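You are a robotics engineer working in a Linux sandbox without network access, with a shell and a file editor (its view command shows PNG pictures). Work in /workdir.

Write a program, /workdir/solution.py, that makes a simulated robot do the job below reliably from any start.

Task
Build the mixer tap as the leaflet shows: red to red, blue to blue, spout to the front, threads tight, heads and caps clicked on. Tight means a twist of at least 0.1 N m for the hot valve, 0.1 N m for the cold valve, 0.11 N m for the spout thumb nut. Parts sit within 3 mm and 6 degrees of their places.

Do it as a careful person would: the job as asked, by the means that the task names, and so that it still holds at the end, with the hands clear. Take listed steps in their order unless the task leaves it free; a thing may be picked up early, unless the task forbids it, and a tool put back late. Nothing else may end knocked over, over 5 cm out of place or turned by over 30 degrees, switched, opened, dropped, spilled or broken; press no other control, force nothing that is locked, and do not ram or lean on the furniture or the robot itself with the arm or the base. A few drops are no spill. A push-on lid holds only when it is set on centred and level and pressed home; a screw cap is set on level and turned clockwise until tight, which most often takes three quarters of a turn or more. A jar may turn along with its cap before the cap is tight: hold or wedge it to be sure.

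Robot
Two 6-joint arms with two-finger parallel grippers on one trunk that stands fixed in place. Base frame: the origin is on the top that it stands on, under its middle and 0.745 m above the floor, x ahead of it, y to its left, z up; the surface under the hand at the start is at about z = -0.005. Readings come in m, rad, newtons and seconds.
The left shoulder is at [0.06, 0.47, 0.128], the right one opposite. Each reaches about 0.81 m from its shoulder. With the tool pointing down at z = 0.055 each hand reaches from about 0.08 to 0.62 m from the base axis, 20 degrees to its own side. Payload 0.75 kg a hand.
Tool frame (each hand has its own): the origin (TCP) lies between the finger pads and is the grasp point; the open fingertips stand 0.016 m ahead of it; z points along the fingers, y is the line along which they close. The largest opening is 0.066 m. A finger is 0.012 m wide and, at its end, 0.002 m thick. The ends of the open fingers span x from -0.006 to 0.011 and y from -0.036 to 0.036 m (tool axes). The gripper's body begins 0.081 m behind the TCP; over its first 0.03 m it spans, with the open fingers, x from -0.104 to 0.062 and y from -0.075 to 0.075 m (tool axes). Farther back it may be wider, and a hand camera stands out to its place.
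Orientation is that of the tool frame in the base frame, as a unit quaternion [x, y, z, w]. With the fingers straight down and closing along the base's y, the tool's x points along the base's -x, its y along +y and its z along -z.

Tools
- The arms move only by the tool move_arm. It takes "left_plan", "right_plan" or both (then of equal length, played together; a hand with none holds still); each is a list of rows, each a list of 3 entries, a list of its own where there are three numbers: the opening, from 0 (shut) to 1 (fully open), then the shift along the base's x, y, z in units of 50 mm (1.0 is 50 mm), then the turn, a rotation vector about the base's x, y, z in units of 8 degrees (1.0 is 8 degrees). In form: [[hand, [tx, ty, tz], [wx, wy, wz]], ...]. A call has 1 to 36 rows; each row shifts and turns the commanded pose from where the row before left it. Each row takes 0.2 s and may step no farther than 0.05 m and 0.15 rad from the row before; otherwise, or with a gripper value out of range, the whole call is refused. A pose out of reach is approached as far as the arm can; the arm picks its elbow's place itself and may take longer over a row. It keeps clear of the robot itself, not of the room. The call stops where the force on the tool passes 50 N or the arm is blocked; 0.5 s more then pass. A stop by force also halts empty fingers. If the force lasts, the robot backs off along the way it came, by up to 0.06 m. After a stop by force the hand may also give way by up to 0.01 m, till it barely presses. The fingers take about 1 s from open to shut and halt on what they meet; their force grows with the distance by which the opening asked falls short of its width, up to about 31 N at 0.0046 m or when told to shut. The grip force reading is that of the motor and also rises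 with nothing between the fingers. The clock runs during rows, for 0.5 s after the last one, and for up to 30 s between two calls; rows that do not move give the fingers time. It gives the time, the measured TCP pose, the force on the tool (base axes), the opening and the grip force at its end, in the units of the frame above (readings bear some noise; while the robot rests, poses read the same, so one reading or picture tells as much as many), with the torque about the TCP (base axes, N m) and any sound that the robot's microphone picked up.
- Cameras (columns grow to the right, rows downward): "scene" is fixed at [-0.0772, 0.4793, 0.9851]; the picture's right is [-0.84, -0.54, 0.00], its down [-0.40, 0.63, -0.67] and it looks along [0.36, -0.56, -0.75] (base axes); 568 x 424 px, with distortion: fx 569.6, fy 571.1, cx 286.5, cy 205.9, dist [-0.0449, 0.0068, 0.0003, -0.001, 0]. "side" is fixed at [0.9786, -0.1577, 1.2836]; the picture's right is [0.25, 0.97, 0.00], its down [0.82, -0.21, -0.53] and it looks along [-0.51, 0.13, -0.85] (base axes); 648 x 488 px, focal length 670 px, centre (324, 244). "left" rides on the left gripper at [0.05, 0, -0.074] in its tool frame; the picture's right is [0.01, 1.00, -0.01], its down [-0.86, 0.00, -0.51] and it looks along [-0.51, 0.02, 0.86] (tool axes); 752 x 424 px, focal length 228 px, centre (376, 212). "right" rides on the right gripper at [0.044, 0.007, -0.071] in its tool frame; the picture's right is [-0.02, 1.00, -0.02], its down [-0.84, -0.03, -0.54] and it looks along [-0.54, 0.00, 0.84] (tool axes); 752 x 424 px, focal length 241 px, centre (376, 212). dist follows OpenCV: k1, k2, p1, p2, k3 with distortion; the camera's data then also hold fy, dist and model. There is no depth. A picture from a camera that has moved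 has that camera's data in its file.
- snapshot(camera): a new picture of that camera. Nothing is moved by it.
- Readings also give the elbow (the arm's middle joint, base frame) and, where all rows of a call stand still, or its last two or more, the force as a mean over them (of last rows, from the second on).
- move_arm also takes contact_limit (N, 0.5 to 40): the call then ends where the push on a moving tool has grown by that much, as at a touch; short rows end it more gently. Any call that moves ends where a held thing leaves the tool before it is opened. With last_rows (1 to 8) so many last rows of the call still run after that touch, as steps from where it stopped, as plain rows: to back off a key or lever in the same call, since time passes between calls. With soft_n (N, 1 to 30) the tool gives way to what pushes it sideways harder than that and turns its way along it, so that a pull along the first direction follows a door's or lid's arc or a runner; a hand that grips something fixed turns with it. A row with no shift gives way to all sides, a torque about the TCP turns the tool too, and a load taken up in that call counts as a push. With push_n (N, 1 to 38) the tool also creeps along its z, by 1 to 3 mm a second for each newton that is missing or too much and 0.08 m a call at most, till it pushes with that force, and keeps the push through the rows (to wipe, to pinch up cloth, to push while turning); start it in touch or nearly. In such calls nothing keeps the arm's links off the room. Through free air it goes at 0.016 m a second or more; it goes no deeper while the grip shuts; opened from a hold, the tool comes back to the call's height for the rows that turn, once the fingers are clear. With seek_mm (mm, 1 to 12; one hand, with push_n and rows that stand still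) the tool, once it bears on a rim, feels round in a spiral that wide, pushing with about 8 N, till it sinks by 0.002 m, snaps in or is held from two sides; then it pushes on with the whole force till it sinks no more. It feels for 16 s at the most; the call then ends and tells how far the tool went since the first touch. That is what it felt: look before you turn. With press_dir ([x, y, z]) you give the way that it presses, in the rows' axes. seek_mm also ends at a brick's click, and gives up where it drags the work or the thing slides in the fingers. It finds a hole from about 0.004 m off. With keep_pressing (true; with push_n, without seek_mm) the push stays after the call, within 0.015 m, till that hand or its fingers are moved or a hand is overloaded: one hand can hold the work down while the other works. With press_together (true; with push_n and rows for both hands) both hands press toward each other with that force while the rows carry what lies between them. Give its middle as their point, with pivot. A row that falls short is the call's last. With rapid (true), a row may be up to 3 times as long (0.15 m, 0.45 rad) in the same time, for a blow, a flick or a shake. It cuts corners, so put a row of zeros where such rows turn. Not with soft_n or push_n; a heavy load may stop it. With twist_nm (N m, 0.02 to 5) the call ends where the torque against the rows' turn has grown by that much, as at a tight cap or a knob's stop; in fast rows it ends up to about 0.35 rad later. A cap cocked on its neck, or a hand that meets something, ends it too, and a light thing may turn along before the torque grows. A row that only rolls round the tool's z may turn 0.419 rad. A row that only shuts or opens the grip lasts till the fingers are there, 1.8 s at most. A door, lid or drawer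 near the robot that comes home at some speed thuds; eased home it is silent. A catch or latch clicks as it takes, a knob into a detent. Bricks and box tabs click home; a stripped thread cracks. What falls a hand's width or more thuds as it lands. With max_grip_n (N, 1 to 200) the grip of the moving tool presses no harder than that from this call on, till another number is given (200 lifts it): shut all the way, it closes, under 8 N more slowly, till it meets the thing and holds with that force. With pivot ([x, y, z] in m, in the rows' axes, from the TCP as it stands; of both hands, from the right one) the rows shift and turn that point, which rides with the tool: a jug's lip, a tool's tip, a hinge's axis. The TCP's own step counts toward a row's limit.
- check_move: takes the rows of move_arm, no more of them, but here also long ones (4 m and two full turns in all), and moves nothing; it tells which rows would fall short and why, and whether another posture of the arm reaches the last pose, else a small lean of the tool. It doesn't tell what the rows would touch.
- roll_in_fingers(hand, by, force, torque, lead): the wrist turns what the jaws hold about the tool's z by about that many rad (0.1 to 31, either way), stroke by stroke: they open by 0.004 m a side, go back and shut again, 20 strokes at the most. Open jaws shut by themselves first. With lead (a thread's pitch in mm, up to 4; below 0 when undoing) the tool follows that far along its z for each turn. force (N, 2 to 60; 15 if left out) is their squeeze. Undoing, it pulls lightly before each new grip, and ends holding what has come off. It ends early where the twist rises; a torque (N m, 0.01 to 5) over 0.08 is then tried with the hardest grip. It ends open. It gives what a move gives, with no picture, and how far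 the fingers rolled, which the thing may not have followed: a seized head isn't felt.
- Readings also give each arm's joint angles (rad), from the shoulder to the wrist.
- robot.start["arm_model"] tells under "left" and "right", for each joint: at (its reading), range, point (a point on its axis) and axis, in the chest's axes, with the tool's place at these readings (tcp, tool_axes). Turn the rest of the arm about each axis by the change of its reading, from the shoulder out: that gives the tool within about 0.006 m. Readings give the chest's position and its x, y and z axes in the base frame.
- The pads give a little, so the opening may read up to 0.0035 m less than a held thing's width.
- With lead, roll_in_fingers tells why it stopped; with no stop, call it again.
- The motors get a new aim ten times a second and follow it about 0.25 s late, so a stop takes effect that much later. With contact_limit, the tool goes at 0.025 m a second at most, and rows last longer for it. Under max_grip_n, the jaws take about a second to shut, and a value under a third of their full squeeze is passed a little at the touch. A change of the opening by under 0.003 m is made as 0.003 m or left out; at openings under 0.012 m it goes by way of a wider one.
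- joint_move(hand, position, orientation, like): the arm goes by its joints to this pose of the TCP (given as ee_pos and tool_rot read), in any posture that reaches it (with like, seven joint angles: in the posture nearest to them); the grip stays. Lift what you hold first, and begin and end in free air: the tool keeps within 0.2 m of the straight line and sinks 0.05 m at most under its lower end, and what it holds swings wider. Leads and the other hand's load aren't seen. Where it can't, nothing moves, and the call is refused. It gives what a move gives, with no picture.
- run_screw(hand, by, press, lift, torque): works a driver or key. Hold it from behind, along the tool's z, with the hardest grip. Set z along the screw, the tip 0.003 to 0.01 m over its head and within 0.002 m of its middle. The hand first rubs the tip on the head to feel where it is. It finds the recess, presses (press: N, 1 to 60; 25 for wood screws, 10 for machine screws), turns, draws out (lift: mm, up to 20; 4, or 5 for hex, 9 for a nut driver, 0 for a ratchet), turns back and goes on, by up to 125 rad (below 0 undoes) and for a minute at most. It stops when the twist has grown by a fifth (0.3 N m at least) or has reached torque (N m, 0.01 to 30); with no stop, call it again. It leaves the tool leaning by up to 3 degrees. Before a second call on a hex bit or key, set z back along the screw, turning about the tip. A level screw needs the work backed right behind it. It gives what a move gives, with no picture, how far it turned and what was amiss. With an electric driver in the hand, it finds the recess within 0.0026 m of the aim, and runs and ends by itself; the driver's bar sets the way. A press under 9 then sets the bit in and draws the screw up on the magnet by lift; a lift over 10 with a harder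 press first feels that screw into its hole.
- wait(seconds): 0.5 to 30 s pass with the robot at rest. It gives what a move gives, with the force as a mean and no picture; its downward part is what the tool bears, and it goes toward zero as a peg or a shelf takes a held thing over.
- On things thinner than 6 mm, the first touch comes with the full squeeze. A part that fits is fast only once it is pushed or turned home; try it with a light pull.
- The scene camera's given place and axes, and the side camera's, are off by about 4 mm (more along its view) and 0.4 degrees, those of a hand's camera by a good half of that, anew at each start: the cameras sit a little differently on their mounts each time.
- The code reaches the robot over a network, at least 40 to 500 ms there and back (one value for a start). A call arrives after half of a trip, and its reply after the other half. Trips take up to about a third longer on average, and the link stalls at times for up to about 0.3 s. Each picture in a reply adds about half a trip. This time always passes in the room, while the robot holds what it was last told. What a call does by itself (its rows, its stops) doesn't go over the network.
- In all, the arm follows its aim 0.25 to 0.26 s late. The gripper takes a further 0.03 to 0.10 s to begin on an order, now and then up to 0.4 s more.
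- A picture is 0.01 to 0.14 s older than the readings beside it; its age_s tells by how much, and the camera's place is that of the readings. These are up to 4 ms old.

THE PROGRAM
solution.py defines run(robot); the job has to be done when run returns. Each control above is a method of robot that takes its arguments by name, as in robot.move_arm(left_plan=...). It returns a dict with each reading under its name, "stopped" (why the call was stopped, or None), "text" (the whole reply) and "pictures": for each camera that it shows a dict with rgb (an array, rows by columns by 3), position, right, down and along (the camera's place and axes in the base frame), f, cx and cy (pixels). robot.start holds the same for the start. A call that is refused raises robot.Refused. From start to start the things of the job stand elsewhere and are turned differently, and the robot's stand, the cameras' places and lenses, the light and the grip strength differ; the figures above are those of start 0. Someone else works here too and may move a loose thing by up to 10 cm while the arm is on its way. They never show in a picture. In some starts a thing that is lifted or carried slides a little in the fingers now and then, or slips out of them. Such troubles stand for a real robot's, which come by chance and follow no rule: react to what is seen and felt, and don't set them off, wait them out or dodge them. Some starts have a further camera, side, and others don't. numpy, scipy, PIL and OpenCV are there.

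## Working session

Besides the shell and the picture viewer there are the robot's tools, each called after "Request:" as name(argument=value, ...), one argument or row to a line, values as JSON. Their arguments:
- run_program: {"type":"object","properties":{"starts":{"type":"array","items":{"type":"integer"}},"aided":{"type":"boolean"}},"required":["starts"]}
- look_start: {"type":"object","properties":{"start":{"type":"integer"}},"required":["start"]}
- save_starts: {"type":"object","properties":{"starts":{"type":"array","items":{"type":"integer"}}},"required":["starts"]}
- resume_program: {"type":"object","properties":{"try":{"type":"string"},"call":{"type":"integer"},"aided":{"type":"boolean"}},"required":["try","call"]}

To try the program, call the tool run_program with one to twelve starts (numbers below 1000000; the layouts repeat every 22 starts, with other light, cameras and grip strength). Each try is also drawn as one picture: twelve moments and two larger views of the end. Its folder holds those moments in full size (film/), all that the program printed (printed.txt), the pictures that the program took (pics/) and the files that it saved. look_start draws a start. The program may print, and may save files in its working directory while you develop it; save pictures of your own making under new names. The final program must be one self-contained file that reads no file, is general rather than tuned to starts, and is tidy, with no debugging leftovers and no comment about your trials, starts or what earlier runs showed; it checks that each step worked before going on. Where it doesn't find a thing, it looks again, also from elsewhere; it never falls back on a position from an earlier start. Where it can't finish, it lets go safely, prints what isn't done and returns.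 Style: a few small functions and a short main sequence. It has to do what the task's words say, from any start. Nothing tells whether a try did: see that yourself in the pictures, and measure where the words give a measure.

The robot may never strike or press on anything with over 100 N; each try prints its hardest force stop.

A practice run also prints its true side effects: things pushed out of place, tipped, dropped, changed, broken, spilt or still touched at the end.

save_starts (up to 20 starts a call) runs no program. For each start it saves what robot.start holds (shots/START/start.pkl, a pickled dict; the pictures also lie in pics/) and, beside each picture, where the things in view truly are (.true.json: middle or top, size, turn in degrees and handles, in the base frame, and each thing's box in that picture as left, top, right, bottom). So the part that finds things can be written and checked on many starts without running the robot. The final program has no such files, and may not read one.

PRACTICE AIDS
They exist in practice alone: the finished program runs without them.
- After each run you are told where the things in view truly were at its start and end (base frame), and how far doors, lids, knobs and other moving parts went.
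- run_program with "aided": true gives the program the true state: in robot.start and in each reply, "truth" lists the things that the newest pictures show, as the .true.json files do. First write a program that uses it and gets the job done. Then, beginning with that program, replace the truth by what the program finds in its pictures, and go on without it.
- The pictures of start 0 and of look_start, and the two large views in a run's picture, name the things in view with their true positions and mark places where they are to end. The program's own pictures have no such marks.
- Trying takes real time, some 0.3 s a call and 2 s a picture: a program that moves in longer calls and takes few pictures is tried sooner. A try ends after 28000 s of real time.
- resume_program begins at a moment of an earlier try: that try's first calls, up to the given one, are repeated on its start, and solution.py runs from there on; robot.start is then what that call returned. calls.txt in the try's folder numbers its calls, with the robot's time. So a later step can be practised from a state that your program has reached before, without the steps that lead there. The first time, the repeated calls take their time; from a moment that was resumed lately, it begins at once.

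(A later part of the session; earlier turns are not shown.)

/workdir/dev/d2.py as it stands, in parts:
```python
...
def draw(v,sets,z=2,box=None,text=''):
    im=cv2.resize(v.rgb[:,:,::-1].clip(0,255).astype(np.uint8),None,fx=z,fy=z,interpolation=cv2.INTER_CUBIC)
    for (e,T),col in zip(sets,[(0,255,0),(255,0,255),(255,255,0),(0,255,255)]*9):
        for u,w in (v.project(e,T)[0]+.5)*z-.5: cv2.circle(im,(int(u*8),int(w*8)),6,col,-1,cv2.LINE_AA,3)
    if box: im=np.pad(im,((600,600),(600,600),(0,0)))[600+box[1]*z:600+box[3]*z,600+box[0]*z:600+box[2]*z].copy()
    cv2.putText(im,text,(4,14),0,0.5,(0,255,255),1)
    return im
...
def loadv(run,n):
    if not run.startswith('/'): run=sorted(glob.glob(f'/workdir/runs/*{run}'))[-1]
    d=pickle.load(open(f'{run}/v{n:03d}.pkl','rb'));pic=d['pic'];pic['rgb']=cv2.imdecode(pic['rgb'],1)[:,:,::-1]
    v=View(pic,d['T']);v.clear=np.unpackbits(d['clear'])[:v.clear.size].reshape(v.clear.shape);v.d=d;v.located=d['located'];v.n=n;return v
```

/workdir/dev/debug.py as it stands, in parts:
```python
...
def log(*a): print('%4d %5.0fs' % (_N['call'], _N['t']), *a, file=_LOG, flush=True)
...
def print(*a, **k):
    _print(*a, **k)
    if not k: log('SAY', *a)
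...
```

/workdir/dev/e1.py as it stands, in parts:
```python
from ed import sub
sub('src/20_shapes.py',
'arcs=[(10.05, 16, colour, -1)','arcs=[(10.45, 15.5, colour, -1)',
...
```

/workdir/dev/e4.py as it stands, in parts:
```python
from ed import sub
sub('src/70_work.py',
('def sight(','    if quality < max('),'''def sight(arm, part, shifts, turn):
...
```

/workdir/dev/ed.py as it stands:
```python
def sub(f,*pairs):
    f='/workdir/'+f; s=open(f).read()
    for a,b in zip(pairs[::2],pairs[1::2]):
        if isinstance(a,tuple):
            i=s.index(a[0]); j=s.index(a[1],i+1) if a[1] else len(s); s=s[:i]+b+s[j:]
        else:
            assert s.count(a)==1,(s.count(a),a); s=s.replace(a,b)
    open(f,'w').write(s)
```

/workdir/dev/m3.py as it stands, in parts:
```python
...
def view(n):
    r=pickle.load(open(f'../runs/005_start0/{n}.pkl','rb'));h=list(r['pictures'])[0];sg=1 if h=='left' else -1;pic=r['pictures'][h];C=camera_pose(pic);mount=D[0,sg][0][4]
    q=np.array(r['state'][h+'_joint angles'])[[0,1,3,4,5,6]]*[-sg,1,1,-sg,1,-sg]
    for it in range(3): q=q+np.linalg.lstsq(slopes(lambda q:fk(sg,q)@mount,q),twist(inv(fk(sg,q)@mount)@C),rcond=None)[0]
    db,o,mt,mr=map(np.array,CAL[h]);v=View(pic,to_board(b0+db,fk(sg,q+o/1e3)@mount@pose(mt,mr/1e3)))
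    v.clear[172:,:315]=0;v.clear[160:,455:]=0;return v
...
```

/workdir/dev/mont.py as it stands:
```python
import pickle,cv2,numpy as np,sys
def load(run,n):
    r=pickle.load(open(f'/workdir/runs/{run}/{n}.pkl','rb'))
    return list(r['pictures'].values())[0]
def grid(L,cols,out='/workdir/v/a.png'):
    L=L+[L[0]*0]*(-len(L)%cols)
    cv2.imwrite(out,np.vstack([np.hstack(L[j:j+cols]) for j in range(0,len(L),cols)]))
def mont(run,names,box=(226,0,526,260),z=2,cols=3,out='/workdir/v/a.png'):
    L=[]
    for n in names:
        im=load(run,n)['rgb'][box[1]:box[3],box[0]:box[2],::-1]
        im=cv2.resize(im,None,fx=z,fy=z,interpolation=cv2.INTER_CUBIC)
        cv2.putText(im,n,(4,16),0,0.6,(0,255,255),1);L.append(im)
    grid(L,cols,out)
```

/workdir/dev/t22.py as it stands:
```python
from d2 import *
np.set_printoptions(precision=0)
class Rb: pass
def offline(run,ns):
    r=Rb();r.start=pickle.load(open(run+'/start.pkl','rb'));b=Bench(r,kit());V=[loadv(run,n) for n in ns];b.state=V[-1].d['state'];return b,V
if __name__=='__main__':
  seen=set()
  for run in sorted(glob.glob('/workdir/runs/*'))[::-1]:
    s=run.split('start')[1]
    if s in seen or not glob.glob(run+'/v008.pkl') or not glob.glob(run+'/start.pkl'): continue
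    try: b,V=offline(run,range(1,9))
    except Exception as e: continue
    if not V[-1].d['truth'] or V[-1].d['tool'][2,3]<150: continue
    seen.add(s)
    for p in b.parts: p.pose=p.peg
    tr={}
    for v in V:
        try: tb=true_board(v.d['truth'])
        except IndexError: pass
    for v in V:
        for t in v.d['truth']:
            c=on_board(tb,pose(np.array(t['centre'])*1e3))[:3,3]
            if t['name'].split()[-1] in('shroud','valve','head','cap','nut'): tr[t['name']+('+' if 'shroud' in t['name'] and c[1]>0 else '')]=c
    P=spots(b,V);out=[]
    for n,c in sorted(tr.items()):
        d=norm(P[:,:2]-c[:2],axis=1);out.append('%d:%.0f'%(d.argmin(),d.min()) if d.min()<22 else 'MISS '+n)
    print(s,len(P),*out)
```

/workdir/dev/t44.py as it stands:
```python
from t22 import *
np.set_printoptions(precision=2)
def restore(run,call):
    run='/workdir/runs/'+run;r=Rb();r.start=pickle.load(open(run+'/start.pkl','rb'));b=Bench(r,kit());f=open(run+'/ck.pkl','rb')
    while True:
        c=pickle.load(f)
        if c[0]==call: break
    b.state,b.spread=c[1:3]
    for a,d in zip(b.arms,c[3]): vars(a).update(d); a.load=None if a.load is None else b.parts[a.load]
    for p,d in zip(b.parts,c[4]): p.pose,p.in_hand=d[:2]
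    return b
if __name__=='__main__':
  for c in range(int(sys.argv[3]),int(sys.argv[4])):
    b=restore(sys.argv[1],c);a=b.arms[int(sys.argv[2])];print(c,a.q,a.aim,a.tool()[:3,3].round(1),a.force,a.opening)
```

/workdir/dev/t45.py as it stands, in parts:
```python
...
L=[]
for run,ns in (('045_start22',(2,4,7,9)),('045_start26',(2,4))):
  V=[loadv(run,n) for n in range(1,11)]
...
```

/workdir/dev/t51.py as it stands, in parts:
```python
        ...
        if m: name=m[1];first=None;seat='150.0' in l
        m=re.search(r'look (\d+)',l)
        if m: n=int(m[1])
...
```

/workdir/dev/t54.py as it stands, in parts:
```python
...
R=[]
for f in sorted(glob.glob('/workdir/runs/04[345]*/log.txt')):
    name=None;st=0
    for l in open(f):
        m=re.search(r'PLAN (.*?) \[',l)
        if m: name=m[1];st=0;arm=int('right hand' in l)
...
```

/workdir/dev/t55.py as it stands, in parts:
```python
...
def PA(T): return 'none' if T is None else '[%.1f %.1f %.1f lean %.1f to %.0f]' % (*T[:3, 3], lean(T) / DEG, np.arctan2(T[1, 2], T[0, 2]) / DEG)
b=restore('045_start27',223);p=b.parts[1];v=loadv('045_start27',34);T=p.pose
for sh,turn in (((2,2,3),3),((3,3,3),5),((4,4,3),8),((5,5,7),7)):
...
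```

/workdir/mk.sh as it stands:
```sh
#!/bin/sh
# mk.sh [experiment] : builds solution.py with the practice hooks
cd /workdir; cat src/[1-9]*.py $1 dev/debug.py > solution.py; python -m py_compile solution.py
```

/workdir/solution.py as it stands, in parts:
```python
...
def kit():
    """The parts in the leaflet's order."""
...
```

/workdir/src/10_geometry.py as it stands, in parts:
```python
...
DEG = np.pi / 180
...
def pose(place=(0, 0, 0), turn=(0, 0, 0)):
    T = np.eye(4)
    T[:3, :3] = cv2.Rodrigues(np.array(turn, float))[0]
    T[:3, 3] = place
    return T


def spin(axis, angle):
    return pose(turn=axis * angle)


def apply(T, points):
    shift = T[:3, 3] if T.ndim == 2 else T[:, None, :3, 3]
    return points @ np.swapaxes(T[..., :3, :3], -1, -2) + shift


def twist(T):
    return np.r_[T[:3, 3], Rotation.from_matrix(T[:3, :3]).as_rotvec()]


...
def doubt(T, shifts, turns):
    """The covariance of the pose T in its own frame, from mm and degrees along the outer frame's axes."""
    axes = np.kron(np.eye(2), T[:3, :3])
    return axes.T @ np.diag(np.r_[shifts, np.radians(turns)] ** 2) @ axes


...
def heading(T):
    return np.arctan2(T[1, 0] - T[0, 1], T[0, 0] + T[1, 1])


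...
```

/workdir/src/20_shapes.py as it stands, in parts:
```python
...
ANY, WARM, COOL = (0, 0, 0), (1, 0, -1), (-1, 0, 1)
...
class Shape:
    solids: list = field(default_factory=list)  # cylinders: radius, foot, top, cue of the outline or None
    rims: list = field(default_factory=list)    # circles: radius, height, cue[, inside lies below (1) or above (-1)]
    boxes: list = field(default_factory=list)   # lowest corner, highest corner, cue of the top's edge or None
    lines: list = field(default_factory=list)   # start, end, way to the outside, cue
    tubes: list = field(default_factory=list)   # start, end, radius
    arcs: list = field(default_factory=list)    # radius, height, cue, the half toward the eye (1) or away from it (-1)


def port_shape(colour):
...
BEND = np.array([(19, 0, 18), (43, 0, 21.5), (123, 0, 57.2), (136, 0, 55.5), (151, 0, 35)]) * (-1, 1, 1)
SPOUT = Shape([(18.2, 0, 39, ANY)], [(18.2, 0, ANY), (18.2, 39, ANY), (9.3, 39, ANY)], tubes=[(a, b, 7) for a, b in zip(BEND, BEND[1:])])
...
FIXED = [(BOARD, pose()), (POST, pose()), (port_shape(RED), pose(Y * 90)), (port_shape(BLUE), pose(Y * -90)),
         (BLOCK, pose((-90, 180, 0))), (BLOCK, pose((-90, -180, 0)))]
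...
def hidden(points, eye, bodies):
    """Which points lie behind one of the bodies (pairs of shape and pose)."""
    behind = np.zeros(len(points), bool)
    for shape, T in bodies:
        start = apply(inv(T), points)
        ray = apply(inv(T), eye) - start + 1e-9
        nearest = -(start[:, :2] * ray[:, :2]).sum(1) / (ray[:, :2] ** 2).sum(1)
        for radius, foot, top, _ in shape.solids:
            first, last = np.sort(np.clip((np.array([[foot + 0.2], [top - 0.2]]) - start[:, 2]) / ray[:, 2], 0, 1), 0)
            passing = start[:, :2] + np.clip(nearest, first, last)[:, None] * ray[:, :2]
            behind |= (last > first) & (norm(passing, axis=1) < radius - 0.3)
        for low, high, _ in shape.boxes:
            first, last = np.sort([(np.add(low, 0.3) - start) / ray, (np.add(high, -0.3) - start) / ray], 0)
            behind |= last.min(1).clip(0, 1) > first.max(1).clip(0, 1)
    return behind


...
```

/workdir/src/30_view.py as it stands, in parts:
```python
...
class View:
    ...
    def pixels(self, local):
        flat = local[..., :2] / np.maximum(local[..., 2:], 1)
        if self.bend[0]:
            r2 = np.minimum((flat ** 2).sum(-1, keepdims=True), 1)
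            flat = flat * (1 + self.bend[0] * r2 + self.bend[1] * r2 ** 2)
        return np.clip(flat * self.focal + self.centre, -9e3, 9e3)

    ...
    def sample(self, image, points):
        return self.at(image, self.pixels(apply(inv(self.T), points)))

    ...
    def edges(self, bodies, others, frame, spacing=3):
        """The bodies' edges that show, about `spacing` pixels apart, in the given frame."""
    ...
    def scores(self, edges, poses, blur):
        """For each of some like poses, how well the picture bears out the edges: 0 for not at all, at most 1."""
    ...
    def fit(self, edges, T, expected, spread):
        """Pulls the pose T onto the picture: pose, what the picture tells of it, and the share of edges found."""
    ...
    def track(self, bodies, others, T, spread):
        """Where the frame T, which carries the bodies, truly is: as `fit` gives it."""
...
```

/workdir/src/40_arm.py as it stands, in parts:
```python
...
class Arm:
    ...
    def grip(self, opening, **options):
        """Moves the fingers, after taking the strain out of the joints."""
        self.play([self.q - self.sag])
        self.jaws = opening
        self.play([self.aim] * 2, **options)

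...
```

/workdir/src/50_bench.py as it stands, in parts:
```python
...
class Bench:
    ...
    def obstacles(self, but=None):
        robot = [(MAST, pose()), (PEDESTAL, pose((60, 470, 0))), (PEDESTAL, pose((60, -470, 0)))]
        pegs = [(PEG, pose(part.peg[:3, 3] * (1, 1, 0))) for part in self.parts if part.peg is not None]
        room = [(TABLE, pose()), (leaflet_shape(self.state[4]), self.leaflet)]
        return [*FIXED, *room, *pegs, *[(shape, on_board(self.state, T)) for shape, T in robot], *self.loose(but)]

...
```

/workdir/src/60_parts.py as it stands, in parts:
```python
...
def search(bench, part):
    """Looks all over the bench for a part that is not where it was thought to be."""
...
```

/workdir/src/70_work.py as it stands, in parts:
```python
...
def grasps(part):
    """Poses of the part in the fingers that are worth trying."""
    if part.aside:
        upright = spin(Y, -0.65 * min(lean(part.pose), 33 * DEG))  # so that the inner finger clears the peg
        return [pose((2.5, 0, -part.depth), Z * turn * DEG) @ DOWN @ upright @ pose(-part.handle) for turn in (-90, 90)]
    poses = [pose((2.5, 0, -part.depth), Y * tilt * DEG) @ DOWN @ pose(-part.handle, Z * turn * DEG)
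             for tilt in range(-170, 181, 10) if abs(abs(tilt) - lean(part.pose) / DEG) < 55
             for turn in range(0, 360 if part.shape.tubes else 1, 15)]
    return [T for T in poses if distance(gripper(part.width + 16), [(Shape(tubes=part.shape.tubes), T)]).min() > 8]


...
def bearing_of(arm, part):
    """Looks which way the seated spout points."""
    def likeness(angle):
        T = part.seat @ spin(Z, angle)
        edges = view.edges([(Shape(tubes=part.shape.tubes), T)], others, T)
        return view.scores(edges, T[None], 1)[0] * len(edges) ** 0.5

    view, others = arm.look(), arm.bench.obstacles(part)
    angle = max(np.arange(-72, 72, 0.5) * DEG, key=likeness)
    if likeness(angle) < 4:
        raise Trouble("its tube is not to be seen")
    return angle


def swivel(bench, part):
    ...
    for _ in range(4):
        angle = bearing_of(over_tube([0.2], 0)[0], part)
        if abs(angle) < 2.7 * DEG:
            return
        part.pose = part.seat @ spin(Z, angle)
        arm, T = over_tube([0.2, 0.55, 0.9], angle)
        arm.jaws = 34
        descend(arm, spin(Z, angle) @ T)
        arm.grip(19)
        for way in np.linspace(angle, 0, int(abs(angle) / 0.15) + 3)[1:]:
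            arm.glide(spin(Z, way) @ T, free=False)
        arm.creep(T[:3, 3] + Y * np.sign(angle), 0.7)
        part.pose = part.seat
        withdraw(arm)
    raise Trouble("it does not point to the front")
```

View /workdir/v/a.png

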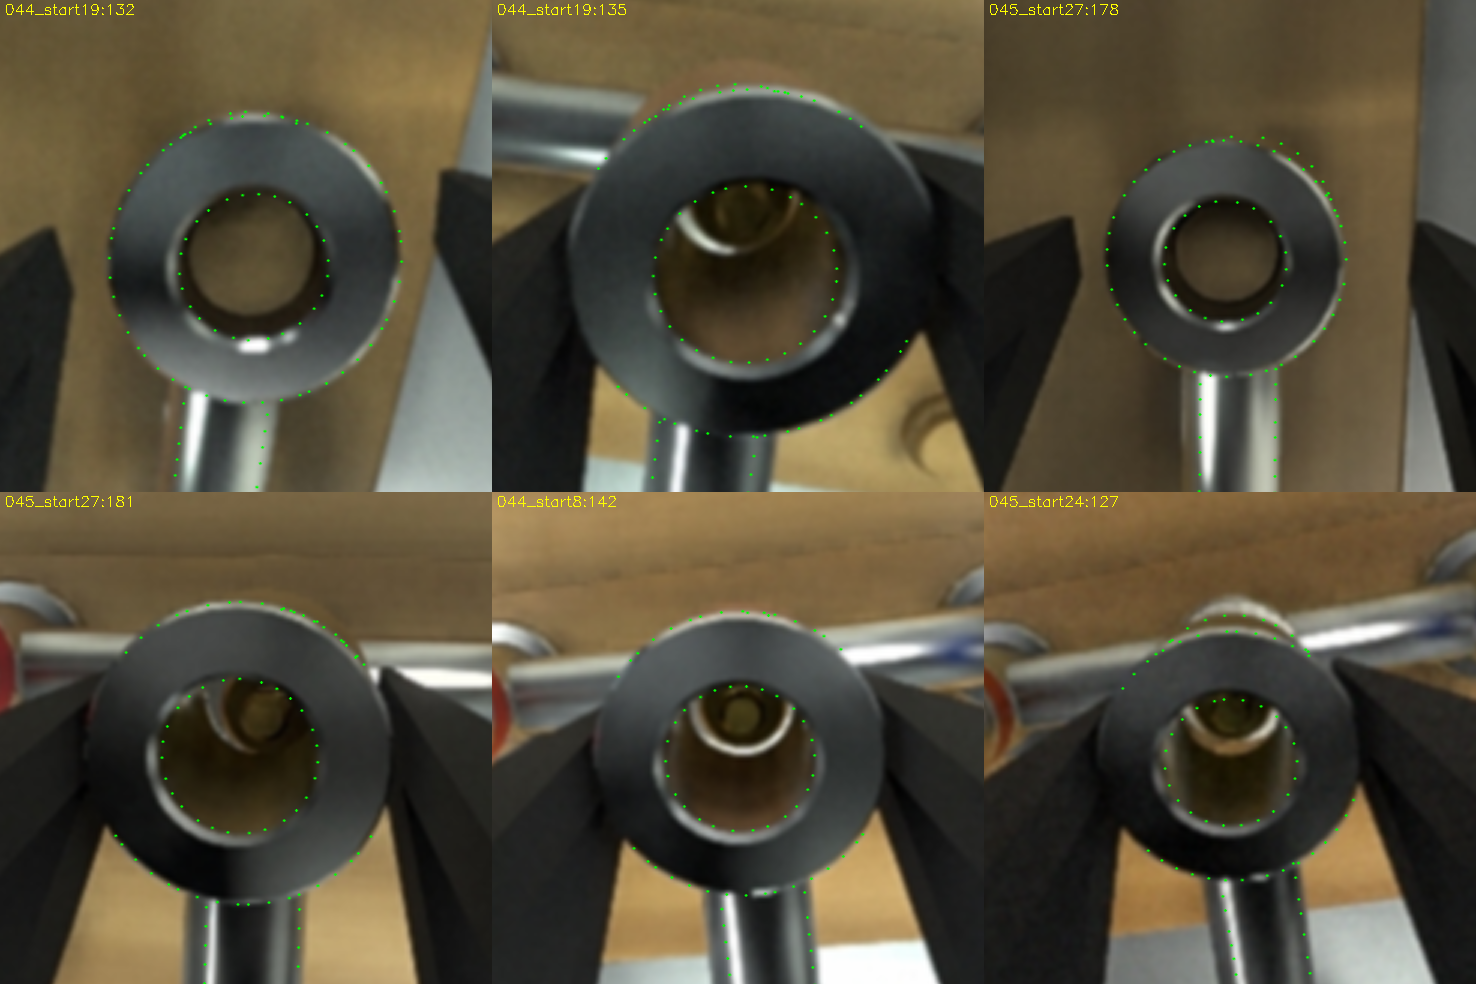

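```bash
cd /workdir/dev && cat > t57.py <<'E'
from d2 import *
L=[];S=kit()[11].shape
for run,n in (('044_start19',131),('044_start19',135),('045_start27',177),('045_start27',181)):
    v=loadv(run,n);T=v.d['poses'][11];L.append(draw(v,[(v.edges([(S,T)],FIXED,pose(),6),pose())],3,(315,130,440,424),run+str(n)))
grid(L,4)
E
python t57.py
```

```text
(no output)
```

View /workdir/v/a.png

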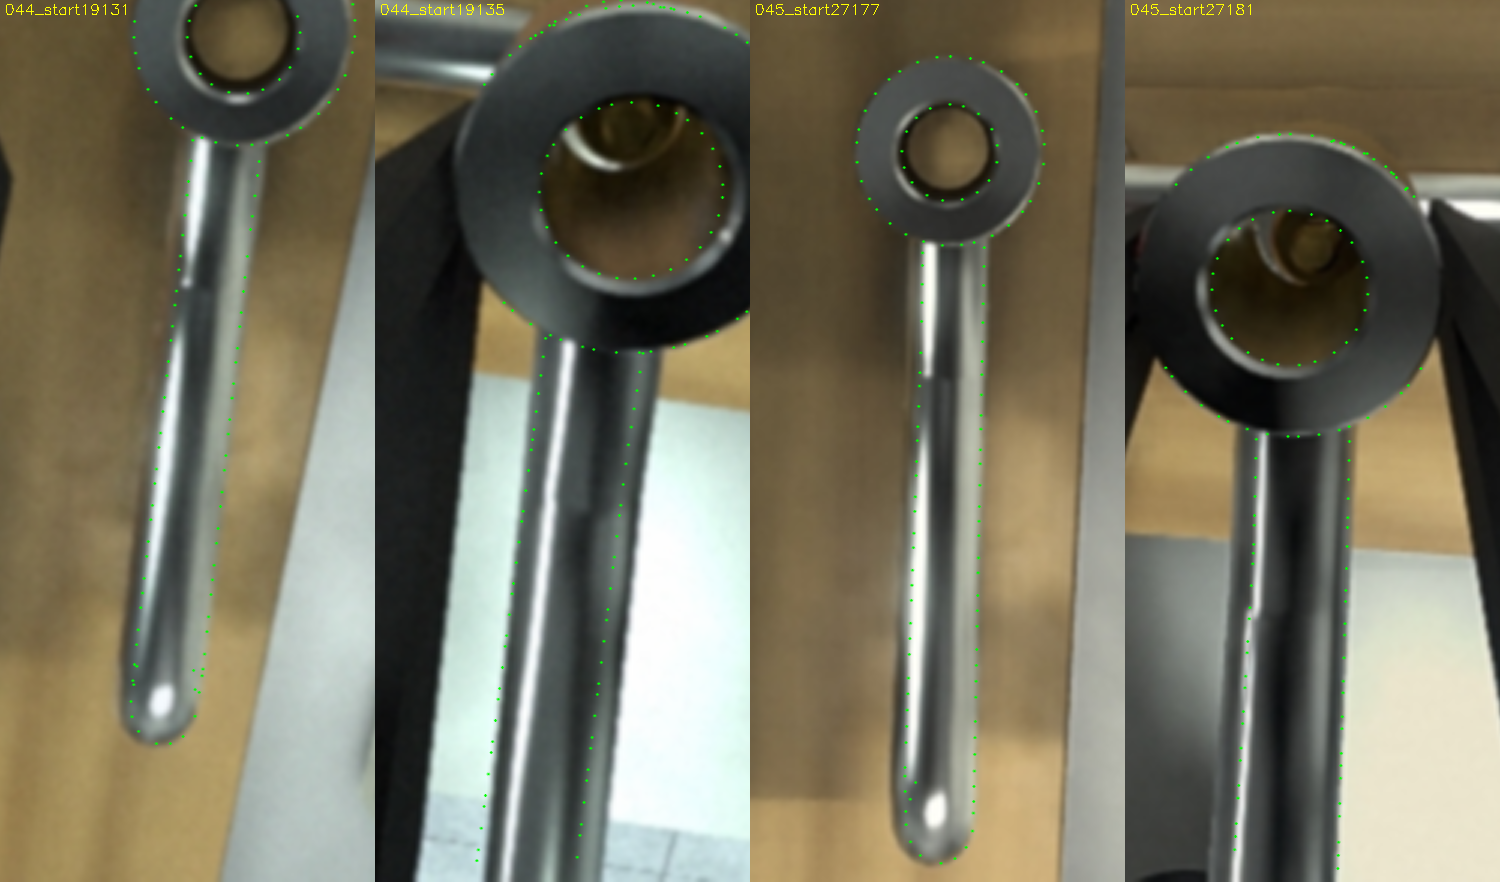

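```bash
cd /workdir/dev && cat > e5.py <<'E'
from ed import sub
sub('src/20_shapes.py',
'''the half toward the eye (1) or away from it (-1)
''','''the half toward the eye (1) or away from it (-1)
    bore: float = 0                             # the radius of a hole along the axis that can be seen through
''',
'''            passing = start[:, :2] + np.clip(nearest, first, last)[:, None] * ray[:, :2]
            behind |= (last > first) & (norm(passing, axis=1) < radius - 0.3)
''','''            passing = norm(start[:, :2] + np.array([first, nearest.clip(first, last), last])[..., None] * ray[:, :2], axis=2)
            behind |= (last > first) & (passing.min(0) < radius - 0.3) & (passing.max(0) > shape.bore)
''')
E
python e5.py; cat > t58.py <<'E'
from d2 import *
import re
C=[]
for f in sorted(glob.glob('/workdir/runs/04[345]*/log.txt')):
    name=None
    for l in open(f):
        m=re.search(r'PLAN (.*?) \[',l)
        if m: name=m[1]
        m=re.search(r'look (\d+)',l)
        if m: n=int(m[1])
        if name=='spout' and (' sight ' in l or ' inspect ' in l):
            v=loadv(f[:-8],n);v.kind=l.split()[2];v.run=f[-19:-8];v.P=v.d['poses'][11];C.append(v)
def shape(p):
    B=np.array([(19,0,18),(43,0,p[1]),(p[2],0,p[3]),(p[4],0,p[5]),(p[6],0,p[7])])*(-1,1,1)
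    return Shape([(p[8],0,39,ANY)],[(p[8],0,ANY),(p[8],p[12],ANY),(p[9],p[11],ANY),(p[10],1,ANY)],tubes=[(a,b,p[0]) for a,b in zip(B,B[1:])],bore=p[10]+.2)
p=np.array([8.5,21.5,123,57.2,134.5,55.5,149.5,35,18.2,10.3,8.9,39.5,39])
steps=np.array([.25,1,1.5,1,1,1,1,1.5,.1,.2,.2,.5,.5])
def refit(S):
    Q=[]
    for v in C:
        T=v.P@pose(Z*26);f,_,q=max((v.track([(S,v.P)],[],T,doubt(T,(1.5,1.5,1.5),(1.5,1.5,1.5))) for _ in range(2)),key=itemgetter(2));v.P=f@pose(-Z*26);Q.append(q);v.gradients={}
    return np.mean(Q)
def score(p):
    S=shape(p);return np.mean([v.fit(v.edges([(S,v.P)],[],v.P),v.P,v.P,doubt(v.P,(1,1,1),(1,1,1)))[2] for v in C[::2]])
if __name__=='__main__':
  print(len(C),refit(SPOUT))
  for it in range(3):
    print(refit(shape(p)),p,flush=True);best=score(p)
    for i in range(len(p)):
        for d in (1,-1):
            q=p.copy();q[i]+=d*steps[i];s=score(q)
            if s>best+.0003: best,p=s,q;break
  print(refit(shape(p)),p)
E
time python t58.py
```

```text
144 0.5780758989314116
0.5665884185359287 [  8.5  21.5 123.   57.2 134.5  55.5 149.5  35.   18.2  10.3   8.9  39.5  39. ]
0.6018203394179427 [  8.75  22.5  123.    56.2  134.5   55.5  149.5   35.    18.2   10.5    8.9   40.    39.  ]
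0.6147940090622659 [  8.75  23.5  123.    56.2  133.5   55.5  149.5   35.    18.2   10.5    8.9   40.    39.  ]
0.6220415099007757 [  8.75  23.5  123.    56.2  133.5   55.5  149.5   36.5   18.2   10.5    8.9   40.    39.  ]
real	1m9.170s
user	1m5.543s
sys	0m3.779s
```

```bash
cd /workdir/dev && cat > t59.py <<'E'
from t58 import *
S=shape([8.75,23.5,123,56.2,133.5,55.5,149.5,36.5,18.2,10.5,8.9,40,39]);L=[]
for v in C:
    if (v.run[-7:],v.n) in (('start19',131),('start19',135),('start27',177),('start27',181)):
        T=v.P@pose(Z*26);f,_,q=max((v.track([(S,v.P)],[],T,doubt(T,(2,2,2),(3,3,3))) for _ in range(4)),key=itemgetter(2));T=f@pose(-Z*26);print(q,twist(T)[:3],T[:2,2]/DEG,v.P[:3,3])
        L.append(draw(v,[(v.edges([(S,T)],FIXED,pose(),6),pose())],3,(315,130,440,424),v.run+str(v.n)))
grid(L,4)
E
python t59.py
```

```text
0.5768878773233136 [99.75 64.94 -3.72] [ 0.57 -0.96] [101.2   65.79  -1.05]
0.6232408388122568 [  0.25   1.64 140.18] [-1.81 -2.91] [ -0.73   0.93 140.49]
0.6552661971676979 [99.35 64.8  -3.56] [-0.03 -0.69] [100.77  66.    -0.57]
0.6883065531800215 [  0.83   1.58 138.97] [-1.96 -0.96] [ -0.44   0.84 138.55]
```

View /workdir/v/a.png

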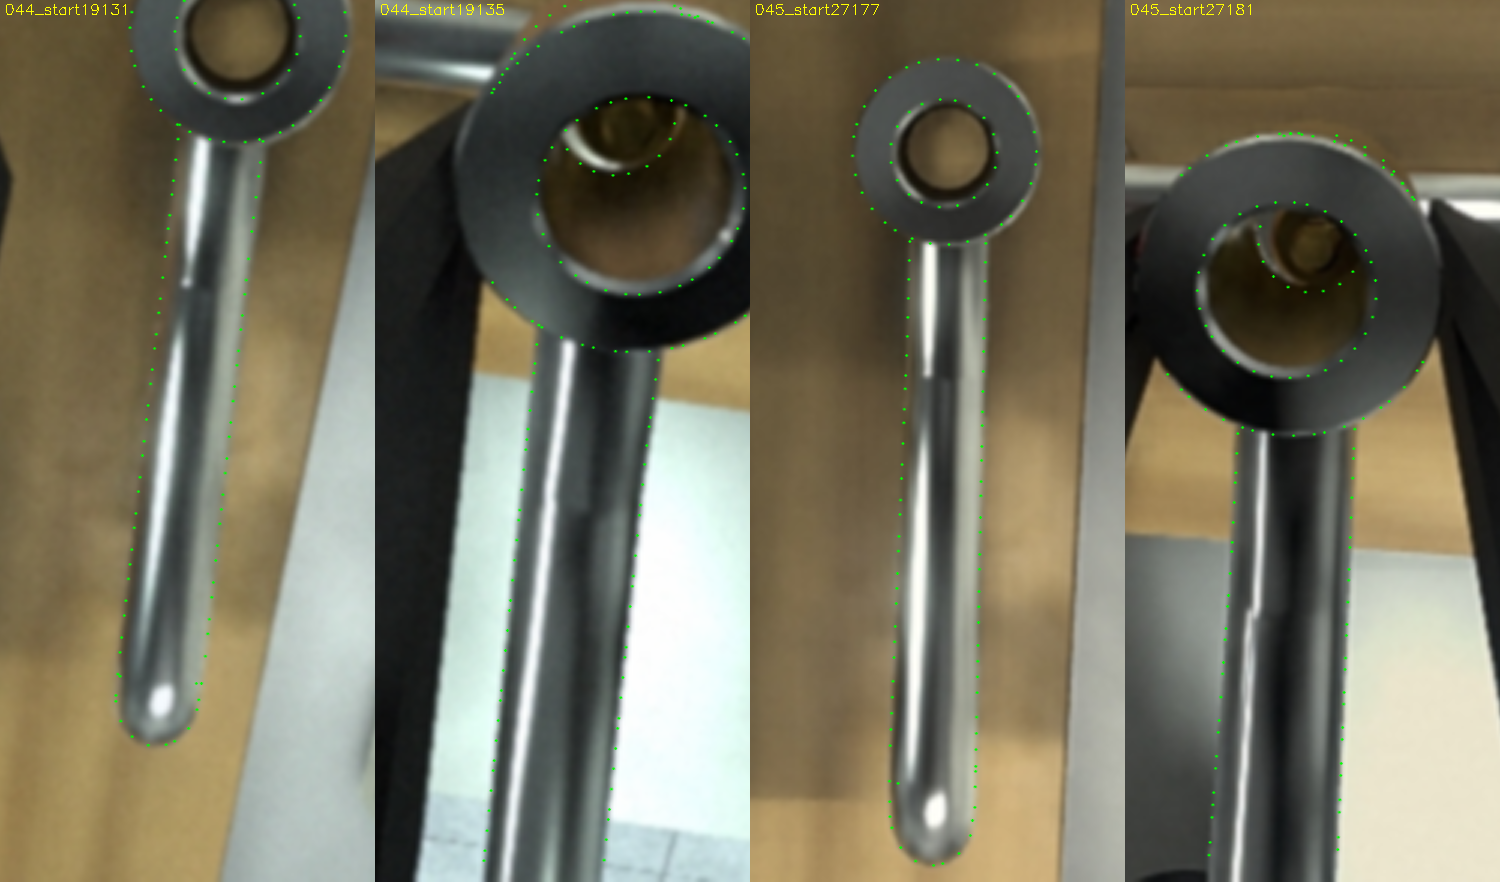

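```bash
cd /workdir/dev && cat > t60.py <<'E'
from t58 import *
import t58
p=np.array([8.5,22,121,55,131.5,54.5,147,36,17.8,10.2,8.7,39.5,39.5])
for v in C:
    v.fix=v.kind=='sight'
    if v.fix:
        seated=v.P[2,3]>50;v.P=pose((0,0,94.6) if seated else (*v.P[:2,3],0.6),Z*heading(v.P))@spin(Y,0 if seated else -2*DEG)
    v.P0=v.P;v.S=doubt(v.P,(1.5,1.5,.15),(.3,.3,1.5)) if v.fix else doubt(v.P,(1.5,1.5,1.5),(2,2,2))
def refit(S):
    Q=[]
    for v in C:
        v.P,_,q=max((v.track([(S,v.P0)],[],v.P0,v.S) for _ in range(2)),key=itemgetter(2));Q.append(q);v.gradients={}
    return np.mean(Q),np.mean([(v.P-v.P0)[2,3] for v in C if v.fix])
def score(p):
    S=shape(p);return np.mean([v.fit(v.edges([(S,v.P)],[],v.P),v.P,v.P0,v.S)[2] for v in C])
for it in range(5):
    print(refit(shape(p)),p,flush=True);best=score(p)
    for i in range(len(p)):
        for d in (1,-1):
            q=p.copy();q[i]+=d*steps[i];s=score(q)
            if s>best+.0002: best,p=s,q;break
S=shape(p);print(refit(S),p)
D=[(v.P0[2,3],(v.track([(S,v.P)],[],v.P,doubt(v.P,(2,2,2),(2,2,2)))[0]-v.P0)[2,3]) for v in C if v.fix];D=np.array(D)
for k in (D[:,0]<50,D[:,0]>50): print(np.median(D[k,1]),D[k,1].std())
E
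time python t60.py
```

```text
(np.float64(0.5343237998672004), np.float64(-0.007340765959692511)) [  8.5  22.  121.   55.  131.5  54.5 147.   36.   17.8  10.2   8.7  39.5  39.5]
(np.float64(0.5660932750510708), np.float64(-0.022089489300051435)) [  8.75  23.   122.5   54.   130.5   55.5  147.    36.    17.7   10.4    8.7   39.5   39.5 ]
(np.float64(0.5751071580843061), np.float64(-0.015723905421515662)) [  8.75  23.   122.5   54.   130.5   54.5  148.    36.    17.6   10.4    8.5   39.5   39.5 ]
(np.float64(0.5800985327352347), np.float64(-0.007881244115321194)) [  8.75  23.   122.5   53.   129.5   53.5  147.    36.    17.5   10.4    8.7   39.5   39.5 ]
(np.float64(0.5801428868775472), np.float64(-0.004352887085163619)) [  8.75  23.   124.    53.   128.5   53.5  147.    37.5   17.5   10.4    8.5   39.5   39.5 ]
(np.float64(0.5803636822874273), np.float64(-0.005041991266569616)) [  8.75  23.   124.    53.   128.5   53.5  147.    37.5   17.5   10.4    8.5   39.5   39.5 ]
-0.1938730404865467 1.8067471057389144
-0.3837969476285892 0.8201758091751716
real	2m36.741s
user	2m31.259s
sys	0m5.649s
```

```bash
cd /workdir/dev && cat > t61.py <<'E'
from d2 import *
B=np.array([(19,0,18),(43,0,23),(122,0,53.3),(131,0,53),(147,0,36)])*(-1,1,1)
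S=Shape([(18,0,39.5,ANY)],[(17.8,0,ANY),(17.5,39.5,ANY),(10.4,39.5,ANY),(8.6,1,ANY)],tubes=[(a,b,8.7) for a,b in zip(B,B[1:])],bore=8.8)
L=[]
for run in ('045_start24','045_start26','044_start16'):
    fs=sorted(glob.glob('/workdir/runs/%s/v*.pkl'%run));c=[]
    for n in [*range(1,11),*range(len(fs)-30,len(fs)+1)]:
        d=pickle.load(open(fs[n-1],'rb'));T=d['poses'][11];e=apply(inv(T),d['T'][:3,3]);v=loadv(run,n)
        ok=v.sample(v.clear,apply(T,B[1:])).all()
        c.append((ok*abs(e[1])/norm(e-B[2])**2,n))
    for _,n in sorted(c)[::-1][:4:3]:
        v=loadv(run,n);T=v.d['poses'][11];T,_,q=v.track([(S,T)],FIXED,T,doubt(T,(1,1,.3),(.5,.5,2)));u,w=v.pixels(apply(inv(v.T)@T,B[1]/2+B[2]/2)).astype(int)
        L.append(draw(v,[(v.edges([(S,T)],FIXED,pose(),6),pose())],2,(u-125,w-110,u+125,w+110),run+':%d %.2f'%(n,q)))
grid(L,3)
E
python t61.py
```

```text
Traceback (most recent call last):
ValueError: not enough values to unpack (expected 2, got 0)

During handling of the above exception, another exception occurred:

Traceback (most recent call last):
  File "/workdir/dev/t61.py", line 8, in <module>
    d=pickle.load(open(fs[n-1],'rb'));T=d['poses'][11];e=apply(inv(T),d['T'][:3,3]);v=loadv(run,n)
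                                                               ~~~^^^
numpy.linalg.LinAlgError: 0-dimensional array given. Array must be at least two-dimensional
```

View /workdir/v/a.png

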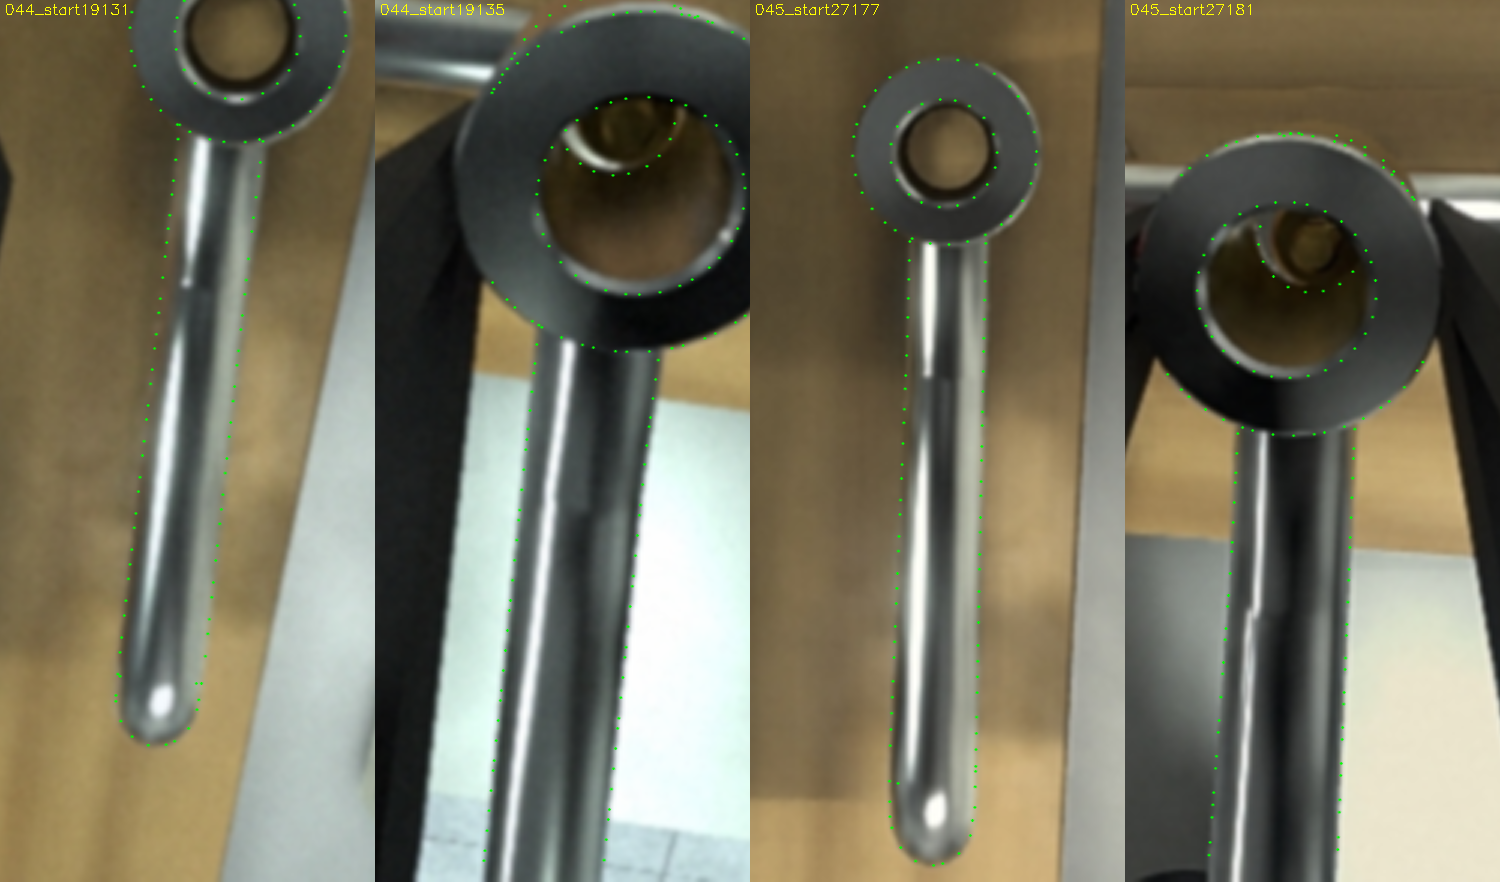

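```bash
cd /workdir/dev && sed -i "s/T=d\['poses'\]\[11\];e=/T=d['poses'][11]\n        if T is None: continue\n        e=/" t61.py && python t61.py && echo ok
```

```text
ok
```

View /workdir/v/a.png

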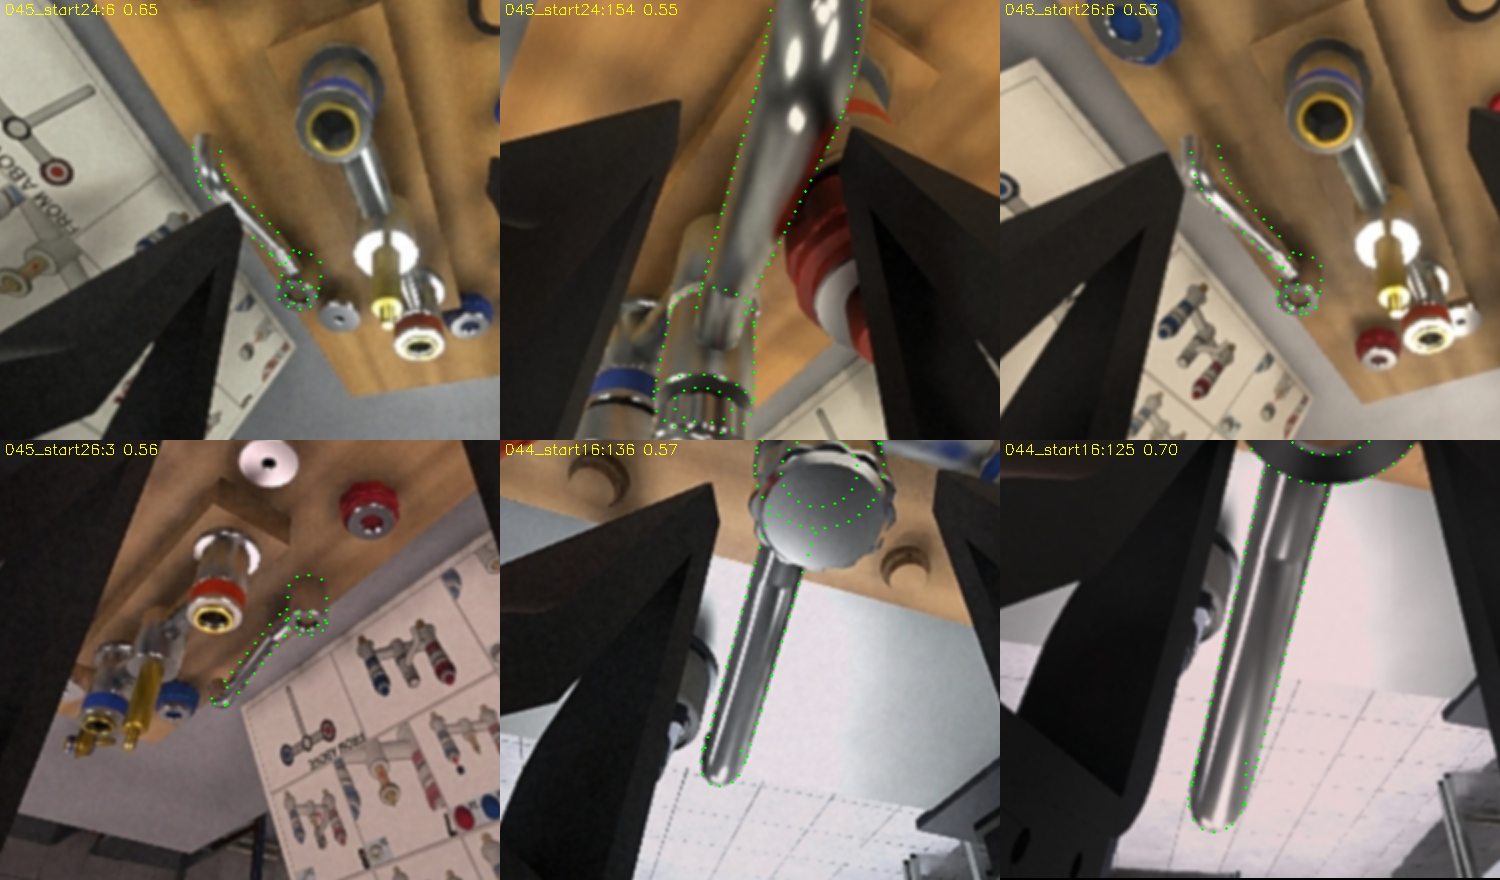

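```bash
cd /workdir/dev && cat > e6.py <<'E'
from ed import sub
sub('src/20_shapes.py',
('BEND = ','TABLE = '),'''BEND = np.array([(-19, 0, 18), (-43, 0, 23), (-122, 0, 53.3), (-131, 0, 53), (-149, 0, 34)])
SPOUT = Shape([(18, 0, 39.5, ANY)], [(17.8, 0, ANY), (8.6, 1, ANY), (17.5, 39.5, ANY), (10.4, 39.5, ANY)],
              tubes=[(a, b, 8.7) for a, b in zip(BEND, BEND[1:])], bore=8.8)
''')
sub('src/70_work.py','T)]).min() > 8]','T)]).min() > 6.5]','arm.grip(19)','arm.grip(20)')
E
python e6.py; cat > t62.py <<'E'
from t44 import *
import re
for f in sorted(glob.glob('/workdir/runs/04[345]*/log.txt')):
    L=open(f).readlines();out=[]
    for i,l in enumerate(L):
        m=re.search(r'look (\d+)',l)
        if m: n=int(m[1])
        if 'BEARING' in l:
            b=restore(f.split('/')[-2],int(l.split()[0])-1);p=b.parts[11];view=loadv(f[:-8],n);others=b.obstacles(p)
            def likeness(angle):
                T = p.seat @ spin(Z, angle);edges = view.edges([(Shape(tubes=p.shape.tubes), T)], others, T)
                return view.scores(edges, T[None], 1)[0] * len(edges) ** 0.5
            A=np.arange(-72,72,.5);s=np.array([likeness(a*DEG) for a in A]);k=s.argmax()
            out.append('%s>%.1f/%s (%.1f %.1f)'%(l.split()[-1],A[k],L[i+1].split()[-1],s[k],s[abs(A-A[k])>4].max()))
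    print(f[-15:-8],*out)
E
python t62.py
```

```text
start11 -1.0>-1.0/0 (8.9 4.5)
start12 -1.5>-1.0/-1 (8.7 4.1) -2.0>-1.5/-2 (8.6 4.1)
start13 -1.5>-1.0/-1 (9.4 4.1)
start14 -3.0>-2.5/-2 (7.8 3.6) -0.5>0.0/0 (8.4 4.2) -0.5>0.0/-1 (8.1 3.9)
start16
_start8
start11 -2.0>-1.5/-2 (8.8 4.6) -3.0>-2.5/-2 (8.8 4.3) 2.5>2.0/3 (9.2 4.8)
start13 0.5>1.5/1 (9.5 4.6) 1.0>0.5/1 (9.7 4.2)
start16 1.5>1.0/1 (8.2 4.1) 2.0>2.0/2 (7.6 4.2)
start19 3.5>4.5/5 (7.6 4.4) -1.0>0.0/0 (7.5 3.6) -1.0>-0.5/0 (7.5 3.7)
start20
_start8 0.5>0.0/0 (8.9 4.6) -66.5>-67.5/-68 (6.4 4.4) 1.0>0.5/1 (9.1 4.5)
start20
start22
start24 -0.5>-0.5/0 (8.2 4.1) -66.0>-67.5/-69 (6.2 4.8) 0.5>1.5/1 (8.4 4.1)
start25 -2.0>-1.5/-2 (8.7 4.6) -2.5>-2.0/-3 (9.0 4.4)
start26 0.5>0.0/0 (7.8 3.5) -0.5>0.5/0 (7.5 3.4)
start27 3.5>3.0/4 (8.9 4.9) -1.0>-0.5/0 (8.6 4.0) 0.0>-0.5/0 (8.8 4.4)
```

```bash
cd /workdir && sed -i 's/if likeness(angle) < 4:/if likeness(angle) < 4.8:/' src/70_work.py && ./mk.sh && df -h /workdir | tail -1
```

```text
/dev/vda        252G  7.4G   74G  10% /
```

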